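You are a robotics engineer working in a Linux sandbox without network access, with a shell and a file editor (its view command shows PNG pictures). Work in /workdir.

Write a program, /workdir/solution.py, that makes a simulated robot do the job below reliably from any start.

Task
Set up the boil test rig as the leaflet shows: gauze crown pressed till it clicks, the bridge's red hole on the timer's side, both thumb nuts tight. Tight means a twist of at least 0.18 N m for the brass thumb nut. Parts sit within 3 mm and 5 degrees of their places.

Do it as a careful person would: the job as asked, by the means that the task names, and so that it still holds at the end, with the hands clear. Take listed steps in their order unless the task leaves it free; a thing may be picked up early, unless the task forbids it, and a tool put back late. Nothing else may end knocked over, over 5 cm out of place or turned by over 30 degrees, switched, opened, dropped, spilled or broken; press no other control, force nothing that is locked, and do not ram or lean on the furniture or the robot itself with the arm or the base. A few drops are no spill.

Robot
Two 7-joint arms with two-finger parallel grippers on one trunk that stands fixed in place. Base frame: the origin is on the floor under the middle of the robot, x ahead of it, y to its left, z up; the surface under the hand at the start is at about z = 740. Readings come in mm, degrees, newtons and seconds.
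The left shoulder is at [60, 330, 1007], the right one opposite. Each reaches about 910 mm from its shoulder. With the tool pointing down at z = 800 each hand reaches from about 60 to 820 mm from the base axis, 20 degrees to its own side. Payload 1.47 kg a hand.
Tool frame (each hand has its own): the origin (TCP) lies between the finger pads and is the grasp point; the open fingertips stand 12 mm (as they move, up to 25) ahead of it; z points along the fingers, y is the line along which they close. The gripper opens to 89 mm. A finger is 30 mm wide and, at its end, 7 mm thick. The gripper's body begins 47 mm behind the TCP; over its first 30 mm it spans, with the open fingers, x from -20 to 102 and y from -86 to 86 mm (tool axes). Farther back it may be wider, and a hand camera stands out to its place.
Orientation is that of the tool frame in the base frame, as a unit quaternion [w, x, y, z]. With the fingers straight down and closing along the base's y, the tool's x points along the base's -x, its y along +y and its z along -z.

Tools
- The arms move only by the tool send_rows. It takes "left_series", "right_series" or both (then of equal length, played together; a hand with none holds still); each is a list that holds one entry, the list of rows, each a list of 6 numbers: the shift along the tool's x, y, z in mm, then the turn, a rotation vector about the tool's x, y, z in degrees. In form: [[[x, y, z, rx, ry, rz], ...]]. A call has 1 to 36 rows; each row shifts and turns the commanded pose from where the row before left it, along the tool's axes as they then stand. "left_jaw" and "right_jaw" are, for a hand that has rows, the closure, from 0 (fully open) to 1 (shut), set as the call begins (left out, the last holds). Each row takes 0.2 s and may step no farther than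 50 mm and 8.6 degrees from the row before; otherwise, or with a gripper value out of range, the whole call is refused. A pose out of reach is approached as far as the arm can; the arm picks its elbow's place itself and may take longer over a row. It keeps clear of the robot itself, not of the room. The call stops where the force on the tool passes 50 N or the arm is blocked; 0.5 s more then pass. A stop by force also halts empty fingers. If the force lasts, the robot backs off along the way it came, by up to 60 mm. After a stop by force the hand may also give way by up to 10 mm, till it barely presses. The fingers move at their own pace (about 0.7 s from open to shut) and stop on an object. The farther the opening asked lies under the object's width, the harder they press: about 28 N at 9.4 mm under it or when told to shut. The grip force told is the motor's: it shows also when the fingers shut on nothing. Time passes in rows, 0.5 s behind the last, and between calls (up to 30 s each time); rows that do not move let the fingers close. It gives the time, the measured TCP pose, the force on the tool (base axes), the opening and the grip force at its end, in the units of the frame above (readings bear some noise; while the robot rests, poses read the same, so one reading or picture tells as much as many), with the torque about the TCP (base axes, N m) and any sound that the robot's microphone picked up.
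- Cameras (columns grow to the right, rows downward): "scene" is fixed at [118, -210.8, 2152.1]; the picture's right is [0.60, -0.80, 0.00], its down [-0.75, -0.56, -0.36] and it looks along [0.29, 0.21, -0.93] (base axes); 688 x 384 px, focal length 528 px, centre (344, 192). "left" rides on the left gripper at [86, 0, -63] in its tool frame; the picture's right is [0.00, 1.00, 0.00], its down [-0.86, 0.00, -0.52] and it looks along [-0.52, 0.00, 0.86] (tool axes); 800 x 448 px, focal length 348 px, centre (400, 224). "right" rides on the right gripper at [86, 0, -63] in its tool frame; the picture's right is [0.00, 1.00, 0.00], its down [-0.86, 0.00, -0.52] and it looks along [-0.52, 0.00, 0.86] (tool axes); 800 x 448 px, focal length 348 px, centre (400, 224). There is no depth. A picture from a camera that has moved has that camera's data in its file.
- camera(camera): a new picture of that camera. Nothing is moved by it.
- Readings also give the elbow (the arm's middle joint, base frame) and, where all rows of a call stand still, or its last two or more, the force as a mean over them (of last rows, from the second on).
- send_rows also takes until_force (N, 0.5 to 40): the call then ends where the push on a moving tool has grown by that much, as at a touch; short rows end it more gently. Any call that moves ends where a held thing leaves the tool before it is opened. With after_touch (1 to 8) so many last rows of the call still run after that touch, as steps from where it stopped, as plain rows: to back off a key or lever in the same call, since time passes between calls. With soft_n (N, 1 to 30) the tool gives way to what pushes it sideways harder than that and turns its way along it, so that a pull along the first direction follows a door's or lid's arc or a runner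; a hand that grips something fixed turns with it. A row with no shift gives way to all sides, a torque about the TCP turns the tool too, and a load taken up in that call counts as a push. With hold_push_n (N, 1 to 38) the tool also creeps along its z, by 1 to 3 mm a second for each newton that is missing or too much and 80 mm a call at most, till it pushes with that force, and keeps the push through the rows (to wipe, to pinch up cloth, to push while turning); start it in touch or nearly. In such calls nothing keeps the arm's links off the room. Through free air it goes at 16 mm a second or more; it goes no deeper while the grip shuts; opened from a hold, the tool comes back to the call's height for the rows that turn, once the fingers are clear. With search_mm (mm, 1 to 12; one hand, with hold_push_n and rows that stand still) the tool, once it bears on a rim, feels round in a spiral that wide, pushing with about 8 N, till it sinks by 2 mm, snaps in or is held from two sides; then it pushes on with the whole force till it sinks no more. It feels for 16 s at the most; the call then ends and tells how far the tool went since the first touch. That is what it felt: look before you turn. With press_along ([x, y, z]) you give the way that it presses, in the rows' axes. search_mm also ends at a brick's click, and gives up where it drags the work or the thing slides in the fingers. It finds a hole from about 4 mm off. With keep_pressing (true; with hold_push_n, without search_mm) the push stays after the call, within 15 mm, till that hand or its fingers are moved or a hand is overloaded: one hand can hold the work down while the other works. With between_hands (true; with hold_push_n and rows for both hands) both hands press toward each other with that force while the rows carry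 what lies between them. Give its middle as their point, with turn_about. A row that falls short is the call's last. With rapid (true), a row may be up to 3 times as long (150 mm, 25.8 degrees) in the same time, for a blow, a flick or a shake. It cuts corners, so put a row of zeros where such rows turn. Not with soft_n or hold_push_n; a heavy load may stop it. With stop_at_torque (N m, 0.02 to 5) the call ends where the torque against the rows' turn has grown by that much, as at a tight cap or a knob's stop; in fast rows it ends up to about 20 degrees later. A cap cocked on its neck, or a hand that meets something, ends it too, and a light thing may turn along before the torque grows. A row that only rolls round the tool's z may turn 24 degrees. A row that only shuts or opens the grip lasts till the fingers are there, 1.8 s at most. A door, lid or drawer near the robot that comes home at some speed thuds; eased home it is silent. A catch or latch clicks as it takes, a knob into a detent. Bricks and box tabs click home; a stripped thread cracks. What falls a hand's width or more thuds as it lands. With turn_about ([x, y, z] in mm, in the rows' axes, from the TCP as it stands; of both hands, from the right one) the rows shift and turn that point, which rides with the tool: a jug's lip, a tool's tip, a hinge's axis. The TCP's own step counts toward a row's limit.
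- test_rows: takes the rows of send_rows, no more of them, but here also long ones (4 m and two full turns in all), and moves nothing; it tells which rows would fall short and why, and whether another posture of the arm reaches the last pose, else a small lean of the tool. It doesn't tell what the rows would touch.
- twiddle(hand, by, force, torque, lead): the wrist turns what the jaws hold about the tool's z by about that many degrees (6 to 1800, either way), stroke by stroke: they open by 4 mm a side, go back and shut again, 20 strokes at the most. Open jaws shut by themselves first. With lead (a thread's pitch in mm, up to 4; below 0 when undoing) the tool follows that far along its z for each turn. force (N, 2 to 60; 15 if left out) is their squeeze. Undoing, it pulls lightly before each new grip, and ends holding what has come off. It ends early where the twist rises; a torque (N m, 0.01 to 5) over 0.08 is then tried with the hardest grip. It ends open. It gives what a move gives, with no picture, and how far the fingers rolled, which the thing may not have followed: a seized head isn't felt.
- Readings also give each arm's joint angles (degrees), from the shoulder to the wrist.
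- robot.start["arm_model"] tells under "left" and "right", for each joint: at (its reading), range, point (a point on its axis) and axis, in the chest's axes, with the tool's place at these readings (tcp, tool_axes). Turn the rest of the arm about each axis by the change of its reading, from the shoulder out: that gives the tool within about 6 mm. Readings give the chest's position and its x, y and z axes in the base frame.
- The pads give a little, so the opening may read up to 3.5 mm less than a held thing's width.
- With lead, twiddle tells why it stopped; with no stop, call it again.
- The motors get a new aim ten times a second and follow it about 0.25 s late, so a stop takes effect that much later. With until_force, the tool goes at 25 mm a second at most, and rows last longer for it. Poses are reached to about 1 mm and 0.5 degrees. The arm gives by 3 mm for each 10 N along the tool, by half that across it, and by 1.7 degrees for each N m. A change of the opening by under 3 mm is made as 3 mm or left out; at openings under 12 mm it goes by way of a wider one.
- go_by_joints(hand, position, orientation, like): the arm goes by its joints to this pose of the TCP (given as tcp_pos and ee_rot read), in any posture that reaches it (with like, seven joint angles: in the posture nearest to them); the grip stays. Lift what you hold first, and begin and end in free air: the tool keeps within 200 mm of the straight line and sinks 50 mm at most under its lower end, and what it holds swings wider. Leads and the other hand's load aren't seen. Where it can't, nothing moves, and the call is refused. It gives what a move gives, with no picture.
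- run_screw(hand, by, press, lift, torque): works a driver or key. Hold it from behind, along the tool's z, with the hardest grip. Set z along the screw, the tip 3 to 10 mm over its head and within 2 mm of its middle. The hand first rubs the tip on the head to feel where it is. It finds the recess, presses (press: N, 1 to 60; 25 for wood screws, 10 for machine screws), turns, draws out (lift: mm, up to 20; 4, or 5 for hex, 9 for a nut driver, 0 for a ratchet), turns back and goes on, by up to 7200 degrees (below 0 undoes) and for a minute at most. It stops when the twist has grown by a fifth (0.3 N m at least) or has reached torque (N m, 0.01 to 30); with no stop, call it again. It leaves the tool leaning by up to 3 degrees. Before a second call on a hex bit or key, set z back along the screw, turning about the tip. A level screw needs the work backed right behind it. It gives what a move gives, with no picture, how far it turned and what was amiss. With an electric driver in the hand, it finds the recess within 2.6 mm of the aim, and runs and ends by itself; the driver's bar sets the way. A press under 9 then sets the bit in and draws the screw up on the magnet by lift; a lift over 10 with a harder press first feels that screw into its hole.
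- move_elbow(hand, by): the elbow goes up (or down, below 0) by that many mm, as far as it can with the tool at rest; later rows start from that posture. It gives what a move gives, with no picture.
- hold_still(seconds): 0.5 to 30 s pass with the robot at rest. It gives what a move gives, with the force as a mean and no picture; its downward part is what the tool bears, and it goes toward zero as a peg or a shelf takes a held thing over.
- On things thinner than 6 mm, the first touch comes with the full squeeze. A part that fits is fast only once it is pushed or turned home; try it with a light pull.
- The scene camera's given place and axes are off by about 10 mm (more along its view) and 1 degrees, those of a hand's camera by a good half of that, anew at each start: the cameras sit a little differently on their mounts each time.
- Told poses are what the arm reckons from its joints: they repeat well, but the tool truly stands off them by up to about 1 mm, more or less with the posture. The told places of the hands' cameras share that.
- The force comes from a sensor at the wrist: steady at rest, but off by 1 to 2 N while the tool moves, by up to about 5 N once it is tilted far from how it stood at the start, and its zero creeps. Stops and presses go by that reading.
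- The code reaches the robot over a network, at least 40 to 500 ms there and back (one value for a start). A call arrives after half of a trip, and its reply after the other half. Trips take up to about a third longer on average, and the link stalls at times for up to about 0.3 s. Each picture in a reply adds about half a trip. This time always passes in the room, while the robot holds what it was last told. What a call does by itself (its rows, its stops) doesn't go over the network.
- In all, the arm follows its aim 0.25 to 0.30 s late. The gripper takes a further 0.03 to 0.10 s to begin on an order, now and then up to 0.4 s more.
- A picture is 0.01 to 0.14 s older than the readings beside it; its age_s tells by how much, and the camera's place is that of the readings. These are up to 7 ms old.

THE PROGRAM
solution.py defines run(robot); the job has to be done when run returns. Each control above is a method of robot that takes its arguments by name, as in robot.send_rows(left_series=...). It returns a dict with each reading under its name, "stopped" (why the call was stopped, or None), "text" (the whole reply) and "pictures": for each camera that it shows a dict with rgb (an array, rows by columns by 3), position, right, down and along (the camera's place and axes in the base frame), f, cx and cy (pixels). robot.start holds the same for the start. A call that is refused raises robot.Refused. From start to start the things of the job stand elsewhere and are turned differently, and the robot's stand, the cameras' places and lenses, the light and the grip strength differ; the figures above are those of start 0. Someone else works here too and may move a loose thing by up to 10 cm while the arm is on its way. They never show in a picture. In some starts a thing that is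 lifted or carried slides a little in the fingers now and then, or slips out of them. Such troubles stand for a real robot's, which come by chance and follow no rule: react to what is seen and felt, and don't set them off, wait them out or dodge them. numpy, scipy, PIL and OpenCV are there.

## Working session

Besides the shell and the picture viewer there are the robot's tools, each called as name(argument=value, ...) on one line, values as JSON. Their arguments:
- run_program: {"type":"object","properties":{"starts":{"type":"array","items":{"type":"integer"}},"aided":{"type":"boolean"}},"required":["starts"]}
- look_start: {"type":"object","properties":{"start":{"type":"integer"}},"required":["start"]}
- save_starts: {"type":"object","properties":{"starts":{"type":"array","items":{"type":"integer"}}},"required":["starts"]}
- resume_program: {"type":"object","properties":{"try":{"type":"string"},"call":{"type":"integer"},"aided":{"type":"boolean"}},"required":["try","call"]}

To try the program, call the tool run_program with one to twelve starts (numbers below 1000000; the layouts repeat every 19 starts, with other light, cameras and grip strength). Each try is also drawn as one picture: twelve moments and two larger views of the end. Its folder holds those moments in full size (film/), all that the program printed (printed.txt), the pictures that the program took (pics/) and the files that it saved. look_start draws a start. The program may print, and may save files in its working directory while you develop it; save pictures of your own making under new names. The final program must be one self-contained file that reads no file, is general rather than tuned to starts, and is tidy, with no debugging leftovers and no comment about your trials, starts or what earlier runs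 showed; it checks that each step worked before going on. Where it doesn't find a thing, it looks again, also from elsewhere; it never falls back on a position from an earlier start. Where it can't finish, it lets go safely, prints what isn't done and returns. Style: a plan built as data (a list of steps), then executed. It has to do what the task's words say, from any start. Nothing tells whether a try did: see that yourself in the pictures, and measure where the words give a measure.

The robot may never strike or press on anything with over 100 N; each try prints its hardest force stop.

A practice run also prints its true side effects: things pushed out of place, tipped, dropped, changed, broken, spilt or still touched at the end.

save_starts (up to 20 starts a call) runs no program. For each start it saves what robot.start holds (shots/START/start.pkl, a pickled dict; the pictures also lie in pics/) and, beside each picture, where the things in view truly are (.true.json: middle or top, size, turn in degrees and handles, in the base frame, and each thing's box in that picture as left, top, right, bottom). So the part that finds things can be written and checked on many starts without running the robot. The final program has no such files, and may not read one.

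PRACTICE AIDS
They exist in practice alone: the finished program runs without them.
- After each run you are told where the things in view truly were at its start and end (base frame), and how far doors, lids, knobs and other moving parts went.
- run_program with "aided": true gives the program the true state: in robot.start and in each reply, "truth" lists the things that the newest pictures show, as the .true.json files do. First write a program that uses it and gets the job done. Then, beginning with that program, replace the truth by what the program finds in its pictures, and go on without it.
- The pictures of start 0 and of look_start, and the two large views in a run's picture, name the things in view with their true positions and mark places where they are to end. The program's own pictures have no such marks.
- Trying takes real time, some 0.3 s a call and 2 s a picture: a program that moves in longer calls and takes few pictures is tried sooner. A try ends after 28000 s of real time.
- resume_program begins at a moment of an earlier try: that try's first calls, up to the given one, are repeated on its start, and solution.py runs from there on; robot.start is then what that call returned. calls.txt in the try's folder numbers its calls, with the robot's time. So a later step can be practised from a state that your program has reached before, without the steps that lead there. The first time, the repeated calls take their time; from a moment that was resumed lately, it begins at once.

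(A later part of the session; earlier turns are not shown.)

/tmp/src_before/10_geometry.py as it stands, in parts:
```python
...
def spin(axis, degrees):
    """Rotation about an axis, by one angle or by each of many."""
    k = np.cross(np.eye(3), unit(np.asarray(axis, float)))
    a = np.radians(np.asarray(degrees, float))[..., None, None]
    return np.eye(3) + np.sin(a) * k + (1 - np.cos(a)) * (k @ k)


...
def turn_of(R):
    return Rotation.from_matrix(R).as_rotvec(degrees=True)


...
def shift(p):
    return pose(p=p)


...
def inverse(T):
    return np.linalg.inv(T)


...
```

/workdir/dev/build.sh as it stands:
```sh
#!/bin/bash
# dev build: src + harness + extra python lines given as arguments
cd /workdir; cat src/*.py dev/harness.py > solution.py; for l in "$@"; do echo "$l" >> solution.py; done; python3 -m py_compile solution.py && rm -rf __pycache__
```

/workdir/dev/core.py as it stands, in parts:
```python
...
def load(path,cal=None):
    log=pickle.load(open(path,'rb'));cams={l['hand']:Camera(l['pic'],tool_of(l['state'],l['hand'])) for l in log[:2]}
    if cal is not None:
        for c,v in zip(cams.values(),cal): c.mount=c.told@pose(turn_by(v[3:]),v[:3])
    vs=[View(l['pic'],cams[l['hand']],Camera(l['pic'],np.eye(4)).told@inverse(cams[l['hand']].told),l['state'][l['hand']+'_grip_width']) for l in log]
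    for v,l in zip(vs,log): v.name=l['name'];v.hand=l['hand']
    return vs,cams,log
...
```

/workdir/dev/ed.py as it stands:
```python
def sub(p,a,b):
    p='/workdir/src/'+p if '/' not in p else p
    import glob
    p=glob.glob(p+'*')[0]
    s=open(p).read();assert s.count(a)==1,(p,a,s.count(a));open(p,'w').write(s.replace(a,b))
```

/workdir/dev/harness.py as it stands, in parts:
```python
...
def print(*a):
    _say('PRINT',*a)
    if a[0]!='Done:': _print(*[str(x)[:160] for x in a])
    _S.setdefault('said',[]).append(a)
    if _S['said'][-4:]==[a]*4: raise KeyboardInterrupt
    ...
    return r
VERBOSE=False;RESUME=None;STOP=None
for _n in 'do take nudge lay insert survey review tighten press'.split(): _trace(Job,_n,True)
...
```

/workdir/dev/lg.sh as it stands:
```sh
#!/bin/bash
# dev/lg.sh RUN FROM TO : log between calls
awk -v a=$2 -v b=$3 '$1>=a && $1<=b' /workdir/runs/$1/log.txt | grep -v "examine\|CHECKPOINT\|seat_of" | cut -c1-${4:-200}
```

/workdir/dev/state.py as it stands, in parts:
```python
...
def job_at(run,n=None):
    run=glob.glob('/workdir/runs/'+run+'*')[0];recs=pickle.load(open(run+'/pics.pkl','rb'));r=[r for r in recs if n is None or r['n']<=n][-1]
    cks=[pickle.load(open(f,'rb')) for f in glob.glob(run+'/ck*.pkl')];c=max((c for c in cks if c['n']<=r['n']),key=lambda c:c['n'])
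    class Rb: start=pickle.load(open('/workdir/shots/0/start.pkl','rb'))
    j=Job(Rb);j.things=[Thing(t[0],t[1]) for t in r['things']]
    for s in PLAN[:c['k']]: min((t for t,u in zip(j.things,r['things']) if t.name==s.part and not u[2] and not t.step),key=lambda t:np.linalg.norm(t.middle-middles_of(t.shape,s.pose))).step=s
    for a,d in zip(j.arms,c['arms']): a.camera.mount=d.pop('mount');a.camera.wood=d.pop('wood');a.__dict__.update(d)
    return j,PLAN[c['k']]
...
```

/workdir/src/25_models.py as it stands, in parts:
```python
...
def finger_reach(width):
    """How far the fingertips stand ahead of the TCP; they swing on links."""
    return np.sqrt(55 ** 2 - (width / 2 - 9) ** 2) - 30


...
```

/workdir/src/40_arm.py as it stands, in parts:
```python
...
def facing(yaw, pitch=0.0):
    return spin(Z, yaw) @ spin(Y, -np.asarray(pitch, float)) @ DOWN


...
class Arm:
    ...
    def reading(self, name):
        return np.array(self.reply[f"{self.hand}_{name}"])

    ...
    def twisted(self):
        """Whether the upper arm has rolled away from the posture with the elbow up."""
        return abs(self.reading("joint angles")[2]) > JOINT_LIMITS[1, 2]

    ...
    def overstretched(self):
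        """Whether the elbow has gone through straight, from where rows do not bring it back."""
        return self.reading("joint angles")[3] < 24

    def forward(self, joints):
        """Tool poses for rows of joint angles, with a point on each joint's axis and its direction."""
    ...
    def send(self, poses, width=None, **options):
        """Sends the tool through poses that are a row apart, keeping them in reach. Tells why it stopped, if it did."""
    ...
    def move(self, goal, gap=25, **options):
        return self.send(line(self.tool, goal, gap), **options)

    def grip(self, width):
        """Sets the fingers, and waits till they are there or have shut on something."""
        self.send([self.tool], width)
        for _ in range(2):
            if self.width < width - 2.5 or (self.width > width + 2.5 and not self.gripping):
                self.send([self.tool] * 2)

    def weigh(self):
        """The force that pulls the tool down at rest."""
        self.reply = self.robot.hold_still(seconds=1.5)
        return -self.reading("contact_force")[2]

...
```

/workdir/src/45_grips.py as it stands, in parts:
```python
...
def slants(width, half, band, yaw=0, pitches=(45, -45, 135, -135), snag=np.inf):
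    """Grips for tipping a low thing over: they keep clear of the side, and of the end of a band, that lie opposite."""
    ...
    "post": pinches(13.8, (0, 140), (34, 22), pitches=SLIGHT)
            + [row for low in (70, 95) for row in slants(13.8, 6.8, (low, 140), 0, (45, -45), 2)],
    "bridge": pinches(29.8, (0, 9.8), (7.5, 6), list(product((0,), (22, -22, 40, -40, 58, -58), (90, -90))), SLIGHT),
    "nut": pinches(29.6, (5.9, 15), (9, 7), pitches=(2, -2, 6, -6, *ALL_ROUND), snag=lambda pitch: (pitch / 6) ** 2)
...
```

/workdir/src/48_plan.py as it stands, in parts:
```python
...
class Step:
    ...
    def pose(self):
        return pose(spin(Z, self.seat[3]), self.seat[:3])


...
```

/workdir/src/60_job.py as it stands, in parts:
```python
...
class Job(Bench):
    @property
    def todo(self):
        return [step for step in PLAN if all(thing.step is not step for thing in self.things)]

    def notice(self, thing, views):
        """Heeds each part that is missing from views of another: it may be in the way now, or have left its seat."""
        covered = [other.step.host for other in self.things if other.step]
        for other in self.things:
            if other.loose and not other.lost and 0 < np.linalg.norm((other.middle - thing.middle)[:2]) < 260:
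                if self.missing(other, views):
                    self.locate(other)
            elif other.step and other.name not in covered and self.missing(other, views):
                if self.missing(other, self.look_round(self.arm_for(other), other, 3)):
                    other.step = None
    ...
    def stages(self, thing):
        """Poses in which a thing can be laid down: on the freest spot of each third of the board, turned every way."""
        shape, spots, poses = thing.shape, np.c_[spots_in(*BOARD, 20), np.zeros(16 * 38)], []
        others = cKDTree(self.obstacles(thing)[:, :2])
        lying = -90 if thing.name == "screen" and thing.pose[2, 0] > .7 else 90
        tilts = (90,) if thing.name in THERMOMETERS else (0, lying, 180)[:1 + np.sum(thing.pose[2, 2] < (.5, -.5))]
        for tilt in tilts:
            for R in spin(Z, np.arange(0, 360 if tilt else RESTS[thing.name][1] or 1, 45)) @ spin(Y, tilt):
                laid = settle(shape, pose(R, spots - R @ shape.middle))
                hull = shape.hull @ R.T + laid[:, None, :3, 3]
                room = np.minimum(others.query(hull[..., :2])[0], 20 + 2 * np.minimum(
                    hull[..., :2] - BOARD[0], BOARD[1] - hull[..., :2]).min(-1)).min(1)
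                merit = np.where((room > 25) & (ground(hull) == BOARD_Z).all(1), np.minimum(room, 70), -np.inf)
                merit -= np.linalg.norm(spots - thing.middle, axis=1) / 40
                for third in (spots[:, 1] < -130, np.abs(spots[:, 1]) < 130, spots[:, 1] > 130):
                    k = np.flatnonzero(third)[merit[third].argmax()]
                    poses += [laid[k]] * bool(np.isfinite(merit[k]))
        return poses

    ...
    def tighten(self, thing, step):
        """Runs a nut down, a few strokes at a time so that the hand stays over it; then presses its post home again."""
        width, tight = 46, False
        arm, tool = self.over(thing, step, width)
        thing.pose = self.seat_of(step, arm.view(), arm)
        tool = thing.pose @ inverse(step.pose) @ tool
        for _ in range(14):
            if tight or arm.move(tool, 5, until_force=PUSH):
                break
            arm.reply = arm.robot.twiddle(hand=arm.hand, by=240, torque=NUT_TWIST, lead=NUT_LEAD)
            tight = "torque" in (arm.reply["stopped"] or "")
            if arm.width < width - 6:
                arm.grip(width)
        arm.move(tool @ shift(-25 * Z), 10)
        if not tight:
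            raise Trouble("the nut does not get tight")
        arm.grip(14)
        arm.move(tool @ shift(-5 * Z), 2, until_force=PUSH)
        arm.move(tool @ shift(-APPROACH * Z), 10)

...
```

```bash
cd /workdir; grep -h -B1 "joint 7 at its end" runs/031_start79/log.txt runs/031_start94/log.txt | cut -c1-260 | head -24; python3 - <<'E'
import pickle
s=pickle.load(open('/workdir/shots/0/start.pkl','rb'));print(s['arm_model']['right']['range'])
E
```

```text
 494 . r twiddle by=240 torque=0.26 lead=1.25 p [0.3 -94.6 180.3] F [-0.4 0.3 0.6] w 44.3 0.1 fingers rolled: 240.0 strokes: 2 STOPPED= None T [-0.01, -0.05, 0.03]
 495 . r until_force=9.0 p [-0.1 -96.3 180.4] F [-0.6 0.4 1. ] w 44.3 0.0 right hand out of reach, approached as far as the arm can: row 7 (row 7: joint 7 at its end (1 is at the shoulder); short by 0.0 mm and 7.0 degrees)
--
 498 . r twiddle by=240 torque=0.26 lead=1.25 p [-0.8 -94.3 180.4] F [-0.3 0.3 0.8] w 44.3 0.1 fingers rolled: 240.0 strokes: 2 STOPPED= None T [-0.01, -0.04, 0.03]
 499 . r until_force=9.0 p [0.1 -94.2 180.3] F [-0.5 0.3 0.2] w 44.3 0.0 right hand out of reach, approached as far as the arm can: row 6 (row 6: joint 7 at its end (1 is at the shoulder); short by 0.0 mm and 6.0 degrees)
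--
 502 . r twiddle by=240 torque=0.26 lead=1.25 p [-0.9 -94.7 180.7] F [-0.7 0.7 0.4] w 44.3 0.1 fingers rolled: 240.0 strokes: 2 STOPPED= None T [-0.07, -0.09, 0.03]
 503 . r until_force=9.0 p [0.2 -96.1 180. ] F [-0.7 0.5 0.7] w 44.3 0.0 right hand out of reach, approached as far as the arm can: row 6 (row 6: joint 7 at its end (1 is at the shoulder); short by 0.0 mm and 6.0 degrees)
--
 506 . r twiddle by=240 torque=0.26 lead=1.25 p [-0.7 -93.7 179.8] F [-0.3 0.4 0.6] w 44.3 0.0 fingers rolled: 240.0 strokes: 2 STOPPED= None T [-0.02, -0.05, 0.03]
 507 . r until_force=9.0 p [-1.4 -93.5 180.3] F [-0.3 0.6 0.3] w 44.3 0.0 right hand out of reach, approached as far as the arm can: row 7 (row 7: joint 7 at its end (1 is at the shoulder); short by 1.0 mm and 7.0 degrees)
--
 526 . r twiddle by=240 torque=0.26 lead=1.25 p [0.7 -94.5 180. ] F [-0.1 0.5 -0.2] w 44.5 0.1 fingers rolled: 240.0 strokes: 2 STOPPED= None T [-0.06, -0.01, 0.01]
 527 . r until_force=9.0 p [0.4 -95.7 179.7] F [0. 0.6 -0.2] w 44.5 0.0 right hand out of reach, approached as far as the arm can: row 5 (row 5: joint 7 at its end (1 is at the shoulder); short by 0.0 mm and 7.0 degrees)
--
 530 . r twiddle by=240 torque=0.26 lead=1.25 p [-0.3 -95. 180.3] F [0. 0.6 0. ] w 44.0 0.1 fingers rolled: 240.0 strokes: 2 STOPPED= None T [-0.09, 0.0, 0.0]
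 531 . r until_force=9.0 p [0. -93.4 180.7] F [-0.3 0.4 -0.3] w 44.0 0.0 right hand out of reach, approached as far as the arm can: row 5 (row 5: joint 7 at its end (1 is at the shoulder); short by 0.0 mm and 4.0 degrees)
--
 534 . r twiddle by=240 torque=0.26 lead=1.25 p [0.5 -94.7 180.4] F [-0.2 0.3 -0.3] w 44.5 0.1 fingers rolled: 240.0 strokes: 2 STOPPED= None T [-0.03, -0.02, 0.02]
 535 . r until_force=9.0 p [0.2 -94.3 180.6] F [-0.5 0.5 -0.5] w 44.5 0.0 right hand out of reach, approached as far as the arm can: row 5 (row 5: joint 7 at its end (1 is at the shoulder); short by 0.0 mm and 4.0 degrees)
--
 538 . r twiddle by=240 torque=0.26 lead=1.25 p [0.6 -94.3 180.6] F [-0.1 0.8 -0.2] w 44.5 0.1 fingers rolled: 240.0 strokes: 2 STOPPED= None T [-0.11, -0.02, 0.0]
 539 . r until_force=9.0 p [0.3 -94.7 180.2] F [-0.1 0.3 -0.6] w 44.5 0.1 right hand out of reach, approached as far as the arm can: row 5 (row 5: joint 7 at its end (1 is at the shoulder); short by 0.0 mm and 5.0 degrees)
[[-175.0, 175.0], [-116.0, 118.0], [-175.0, 175.0], [-3.0, 181.0], [-175.0, 175.0], [-95.0, 178.0], [-175.0, 175.0]]
```

```bash
cd /workdir; python3 - <<'E'
exec(open('/workdir/dev/ed.py').read())
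sub('60','''lying = -90 if thing.name == "screen" and thing.pose[2, 0] > .7 else 90''','''lying = -90 if thing.name in ("screen", "timer") and thing.pose[2, 0] > .7 else 90''')
sub('45','''            + [row for low in (70, 95) for row in slants(13.8, 6.8, (low, 140), 0, (45, -45), 2)],''',
'''            + [row for low in (70, 95) for row in slants(13.8, 6.8, (low, 140), 0, (45, -45), 2)]
            + [(pose(R, 75 * Z + (4.5 - finger_reach(13.8)) * R[:, 2]), 13.8, 1, np.inf) for R in facing(0, (90, -90))],''')
sub('40','''    def grip(self, width):''','''    def roll_to(self, roll):
        """Rolls the hand till its last joint is at an angle, also where that is the longer way round."""
        turn = self.side * (self.joints[6] - roll)
        self.send(list(self.tool @ pose(spin(Z, np.linspace(0, turn, int(abs(turn) / 7.5) + 2)))))

    def grip(self, width):''')
sub('40','''    @property
    def gripping(self):''','''    @property
    def joints(self):
        return self.reading("joint angles")

    @property
    def gripping(self):''')
sub('40','''abs(self.reading("joint angles")[2])''','''abs(self.joints[2])''')
sub('40','''self.reading("joint angles")[3] < 24''','''self.joints[3] < 24''')
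sub('60','''        tool = thing.pose @ inverse(step.pose) @ tool
''','''        tool, roll = thing.pose @ inverse(step.pose) @ tool, arm.joints[6]
''')
sub('60','''                arm.grip(width)
        arm.move(tool @ shift(-25 * Z), 10)''','''                arm.grip(width)
            arm.roll_to(roll)
        arm.move(tool @ shift(-25 * Z), 10)''')
E
cat > /tmp/t.py <<'E'
exec(open('/workdir/dev/core.py').read());exec(open('/workdir/dev/state.py').read())
j,step=job_at('031_start81',400)
for a in j.arms:
    q=np.array([[10.,25,0,95,0,70,20],[10,25,0,95,0,70,50]]);F=a.forward(q)[0]
    print(a.hand,turn_of((inverse(F[0])@F[1])[:3,:3]).round(1),'expect z =',a.side*(20-50))
E
OMP_NUM_THREADS=1 python3 /tmp/t.py
(OMP_NUM_THREADS=1 timeout 400 python3 dev/drops.py "[('timer',Y,-90),('timer',X,-90),('post',Y,90)]" > /tmp/a.txt 2>&1 &) ; SEED=1 OMP_NUM_THREADS=1 timeout 400 python3 dev/drops.py "[('post',Y,90),('post',Y,90),('post',Y,90)]" 2>&1 | cut -c1-250 | head; cut -c1-250 /tmp/a.txt | head
```

```text
post y 90 81 [-44. 303.] l11/p45w13(l45/45 t0)>r0/p4 6s
post y 90 78 [-155.  292.] l11/p-45 4s
post y 90 81 [-45. 262.] l10/p45w13(l45/45 t0)>r0/p4 4s
post y 90 78 [-47. 267.] l15/p-90w13(l0/0 t90)>l9/p-45 7s
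post y 90 81 [-193. -106.] NONE[[0, 0], [30, 20]] 5s
post y 90 78 [ -5. 250.] l15/p-90w13(l0/0 t90)>l9/p-45 9sTraceback (most recent call last):
  File "/tmp/t.py", line 2, in <module>
    j,step=job_at('031_start81',400)
           ~~~~~~^^^^^^^^^^^^^^^^^^^
  File "<string>", line 7, in job_at
ValueError: min() iterable argument is empty
```

```bash
cd /workdir; cut -c1-250 /tmp/a.txt | head; cat dev/state.py | head -40; cat > /tmp/t.py <<'E'
exec(open('/workdir/dev/core.py').read());exec(open('/workdir/dev/state.py').read())
recs=pickle.load(open('/workdir/runs/031_start81/pics.pkl','rb'))
j,step=job_at('031_start81',recs[150]['n'])
for a in j.arms:
    q=np.array([[10.,25,0,95,0,70,20],[10,25,0,95,0,70,50]]);F=a.forward(q)[0]
    print(a.hand,turn_of((inverse(F[1])@F[0])[:3,:3]).round(1),'expect z =',a.side*(50-20))
E
OMP_NUM_THREADS=1 python3 /tmp/t.py
```

```text
timer y -90 81 [   7. -428.] r22/p90w43(l0/0 t90)>r18/p-45w43(l45/45 t0)>l5/p22 42s
"""job_at(run, n): the Job as it stood at the picture of call n (or the last)"""
def job_at(run,n=None):
    run=glob.glob('/workdir/runs/'+run+'*')[0];recs=pickle.load(open(run+'/pics.pkl','rb'));r=[r for r in recs if n is None or r['n']<=n][-1]
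    cks=[pickle.load(open(f,'rb')) for f in glob.glob(run+'/ck*.pkl')];c=max((c for c in cks if c['n']<=r['n']),key=lambda c:c['n'])
    class Rb: start=pickle.load(open('/workdir/shots/0/start.pkl','rb'))
    j=Job(Rb);j.things=[Thing(t[0],t[1]) for t in r['things']]
    for s in PLAN[:c['k']]: min((t for t,u in zip(j.things,r['things']) if t.name==s.part and not u[2] and not t.step),key=lambda t:np.linalg.norm(t.middle-middles_of(t.shape,s.pose))).step=s
    for a,d in zip(j.arms,c['arms']): a.camera.mount=d.pop('mount');a.camera.wood=d.pop('wood');a.__dict__.update(d)
    return j,PLAN[c['k']]
def pitch_of(T,tool):
    R=(inverse(T)@tool)[:3,:3];return np.degrees(np.arctan2(-R[2,0],-R[2,2]))
def rehearse(j,x,step,limit=6):
    o=''
    for _ in range(limit):
        try: m=j.plan(x,step)
        except Trouble: return o+'NONE%s'%[[int(np.isfinite(a[0]).sum()) for a in e] for e in j.ends(x,step)]
        o+='%s%.0f/p%d'%(m.arm.hand[0],m.cost,round(pitch_of(x.pose,m.take)))
        if m.seats: break
        x.pose=settle(x.shape,m.leave@inverse(m.take)@x.pose);o+='w%d(l%d/%d t%d)>'%(m.width,angle(m.take[:3,2],-Z),angle(m.leave[:3,2],-Z),angle(x.pose[:3,2],Z))
    return o
right [ -0.  -0. -30.] expect z = -30
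left [ 0.  0. 30.] expect z = 30
```

```bash
cd /workdir; cut -c1-250 /tmp/a.txt | head; grep -n "CHECKPOINT 16\|PRINT" runs/031_start81/log.txt | tail -7 | cut -c1-150; python3 - <<'E'
s=open('/workdir/dev/harness.py').read()
if 'a.weigh()' not in s:
    s=s.replace("a.__dict__.update(d)\n","a.__dict__.update(d);_S['h']=a.hand;REFRESH and a.weigh()\n").replace("VERBOSE=False;","REFRESH=False;VERBOSE=False;")
    open('/workdir/dev/harness.py','w').write(s)
E
dev/build.sh 'RESUME="031_start81/ck16.pkl"' 'REFRESH=True'; dev/lg.sh 031_start81 566 590 200 | head -30
```

```text
timer y -90 81 [   7. -428.] r22/p90w43(l0/0 t90)>r18/p-45w43(l45/45 t0)>l5/p22 42s
419: 559 PRINT Done: red thermometer in the red hole
420: 559 CHECKPOINT 16
434: 574 PRINT timer in its frame: stopped in row 9 (right hand): the held thing left the tool; the commanded pose is now the measured one
438: 592 PRINT timer in its frame: no hand can get at the timer
441: 598 PRINT timer in its frame: no hand can get at the timer
447: 629 PRINT timer in its frame: no hand can get at the timer
450: 635 PRINT timer in its frame: no hand can get at the timer
 568 support 0.42/169 [-91.6 -391.3 -13.7]
 569 . r until_force=5 p [-92.2 -400.3 16.2] F [0.4 0. 0.3] w 42.0 0.0
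 570 . r right_jaw=0.78 p [-92.1 -400.4 16.5] F [0.1 -0.1 0.9] w 30.0 27.1
 571 < inspect [-0. 0.7 31.5 -126.7 127.5 0.3] err[-0.1 -0.5 -0.4] t18/18 0.53/172 0.52 0.53 0.21 0.31 0.17 0.40
 572 . r until_force=12 p [-91.3 -400.5 47. ] F [0.3 0.2 0. ] w 30.0 27.7
 573 < inspect [-0. 0.7 31.5 -126.7 127.5 0.3] err[-0.3 -0.6 0.1] t18/18 0.49/172 0.51 0.51 0.29 0.28 0.16 0.51
 573 > lay right [-140. 210. 21. 127.3 127.3 0. ] 29.60 [2012s/4196s]
 574 . r p [-88.3 -394. 226.8] F [0.5 -0.4 0.8] w 19.2 0.1 heard: thud stopped in row 9 (right hand): the held thing left the tool; the commanded pose is now the measured one
 574 SWING FAILED goal [-140. 210. 56. 127.3 127.3 0. ] at [-88.3 -394. 226.8 -147.8 71.4 11.3] J [-35.2 1.5 6.2 111.4 15.3 76.5 17.8] want [50.3 29.3 0. 102.8 0. 47.9 -39.6] time: 2017.7 | left_tcp_p
 574 PRINT timer in its frame: stopped in row 9 (right hand): the held thing left the tool; the commanded pose is now the measured one
```

resume_program(try="031_start81", call=574, aided=true)

```text
start 81: the program ran to its end; ended at 2435 s after 121 calls; force stops 0; side effects: none; picture: runs/032_start81/film.png
truly, at the start (base frame, mm): cream heat pad middle [329.0, 39.0, 756.0], turned 84.0 degrees; blue burner cup middle [376.0, 207.0, 760.0], turned -113.0 degrees; black felt wick middle [528.0, 121.0, 763.0], turned -112.0 degrees; tall mesh pot stand middle [513.0, 202.0, 784.0], turned -7.0 degrees; tapered test pot middle [358.0, -279.0, 781.0], turned 102.0 degrees; vented test pot lid middle [360.0, -381.0, 764.0], turned -72.0 degrees; half windscreen middle [645.0, 137.0, 790.0], turned -126.0 degrees; half windscreen middle [646.0, -330.0, 794.0], turned 119.0 degrees; square post middle [480.0, -355.0, 831.0],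 turned -90.0 degrees; square post middle [480.0, -425.0, 831.0], turned -90.0 degrees; thermometer bridge middle [435.0, -100.0, 757.0], turned -90.0 degrees; blue dial thermometer middle [508.0, -499.0, 757.0], turned -135.0 degrees; red dial thermometer middle [622.0, -440.0, 810.0], turned -90.0 degrees; yellow timer middle [473.0, -492.0, 757.0], turned -52.0 degrees; gauze crown middle [508.0, 298.0, 755.0], turned 90.0 degrees; brass thumb nut middle [404.0, 128.0, 759.0], turned -61.0 degrees
truly, at the end (base frame, mm): cream heat pad middle [566.0, -99.0, 768.0], turned 43.0 degrees; tall mesh pot stand middle [565.0, -99.0, 794.0], turned 90.0 degrees; tapered test pot middle [573.0, -100.0, 847.0], turned -90.0 degrees; vented test pot lid middle [564.0, -100.0, 882.0], turned 22.0 degrees; half windscreen middle [533.0, -100.0, 804.0], turned 90.0 degrees; half windscreen middle [597.0, -100.0, 804.0], turned -90.0 degrees; square post middle [565.0, -195.0, 841.0], turned -91.0 degrees; square post middle [565.0, -5.0, 841.0], turned -2.0 degrees; thermometer bridge middle [565.0, -100.0, 907.0], turned -90.0 degrees; blue dial thermometer middle [565.0, -100.0, 883.0], turned 23.0 degrees; red dial thermometer middle [565.0, -147.0, 872.0], turned 0.0 degrees; yellow timer middle [512.0, -190.0, 771.0], turned -90.0 degrees; brass thumb nut middle [565.0, -5.0, 919.0], turned 29.0 degrees; brass thumb nut middle [565.0, -195.0, 919.0], turned -70.0 degrees
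timer in its frame: stopped in row 13 (left hand): the held thing left the tool; the commanded pose is now the measured one
calls 680 sim 2435 real 2748 cpu 224
```

```bash
cd /workdir; cut -c1-250 /tmp/a.txt | head; grep "take\|PRINT\|locate\|> lay\|check" runs/032_start81/log.txt | cut -c1-170 | head -40; ps aux --sort=-%cpu | head -4 | cut -c1-150
```

```text
timer y -90 81 [   7. -428.] r22/p90w43(l0/0 t90)>r18/p-45w43(l45/45 t0)>l5/p22 42s
timer y -90 78 [-107. -406.] r19/p-90w43(l0/0 t90)>r15/p-45w43(l45/45 t0)>r4/p14 24s
timer x -90 81 [-119.  428.] l16/p-60w29(l29/59 t0)>l5/p22 13s
timer x -90 78 [ -78. -163.] NONE[[44, 35], [9, 10]] 12s
post y 90 81 [ 11. 247.] l16/p-90w13(l0/0 t90)>l10/p45w13(l45/45 t0)>r0/p4 9s
post y 90 78 [-143.  148.] l10/p-45 3s
 579 < locate 3views <timer [-126.1 -427.6 -12.4] t179>err[-0.5 0.1 0.2] t179/180
 579 > take Move(right timer c30.2 w30 p180 lean1/0 STAGE) [2064s/2196s]
 586 > lay right [-140. 210. 27.2 127.3 127.3 0. ] 29.60 [2107s/2234s]
 600 < locate 3views <timer [-141.4 209.2 -1.6] t180>err[-1.5 -1.1 -1. ] t180/180
 600 > take Move(left timer c24.8 w44 p-150 lean30/60 STAGE) [2150s/2343s]
 607 > lay left [-144.5 125.5 20.2 46.7 -112.7 27. ] 43.60 [2189s/2389s]
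 608 PRINT timer in its frame: stopped in row 13 (left hand): the held thing left the tool; the commanded pose is now the measured one
 617 < locate 3views <timer [-185.4 130.4 -1.6] t180>err[-0.5 -0.9 -1. ] t180/180
 617 > take Move(right timer c25.2 w44 p120 lean60/30 STAGE) [2212s/2472s]
 626 > lay right [-145.6 124.4 21.6 151.2 62.6 -40.5] 43.60 [2266s/2519s]
 641 < locate 3views <timer [-161. 108.5 5.7] t89>err[-1.2 -1.8 0.3] t89/90
 641 > take Move(left timer c15.7 w44 p-45 lean44/45 STAGE) [2310s/2586s]
 650 > lay left [-170.4 99.6 18.5 -140.8 -58.3 -58.3] 43.60 [2345s/2623s]
 660 < locate 3views <timer [-159.7 111.2 -0.9] t1>err[-0.9 -0.1 -0.3] t1/0
 660 > take Move(left timer c5.3 w44 p22 lean21/22 seat) [2372s/2665s]
 679 < check <timer [-53.1 -90.5 9.2] t0> off 0.5 0.3 err[-0.4 -0.8 -0.2] t0/0 0.66/322 0.37 0.43 0.32 0.65 0.66 0.42
 679 PRINT Done: timer in its frame
USER       PID %CPU %MEM    VSZ   RSS TTY      STAT START   TIME COMMAND
root         1  0.5  0.3  68680 15684 ?        S<Ll Dec24   6:38 /process_api --firecracker-init --addr 0.0.0.0:2024 --max-ws-buffer-size 32768 --bloc
root     13549  0.3  0.0      0     0 ?        I    01:00   0:02 [kdamond.0]
```

```bash
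cd /workdir; (OMP_NUM_THREADS=1 timeout 100 python3 dev/plan.py "[0]" post nut timer 2>&1 | cut -c1-250 | head -5) & OMP_NUM_THREADS=1 timeout 100 python3 dev/plan.py "[4]" post nut timer 2>&1 | cut -c1-250 | head -5; wait; dev/build.sh
```

```text
0 10s pos:l4/p-22 pos:r0/p-4 nut:l1/p0 nut:r2/p-2 tim:l4/p22
4 16s pos:r0/p-8 pos:r0/p0 nut:r1/p-4 nut:r1/p0 tim:r10/p4w43(l25/3 t0)>l5/p22
```

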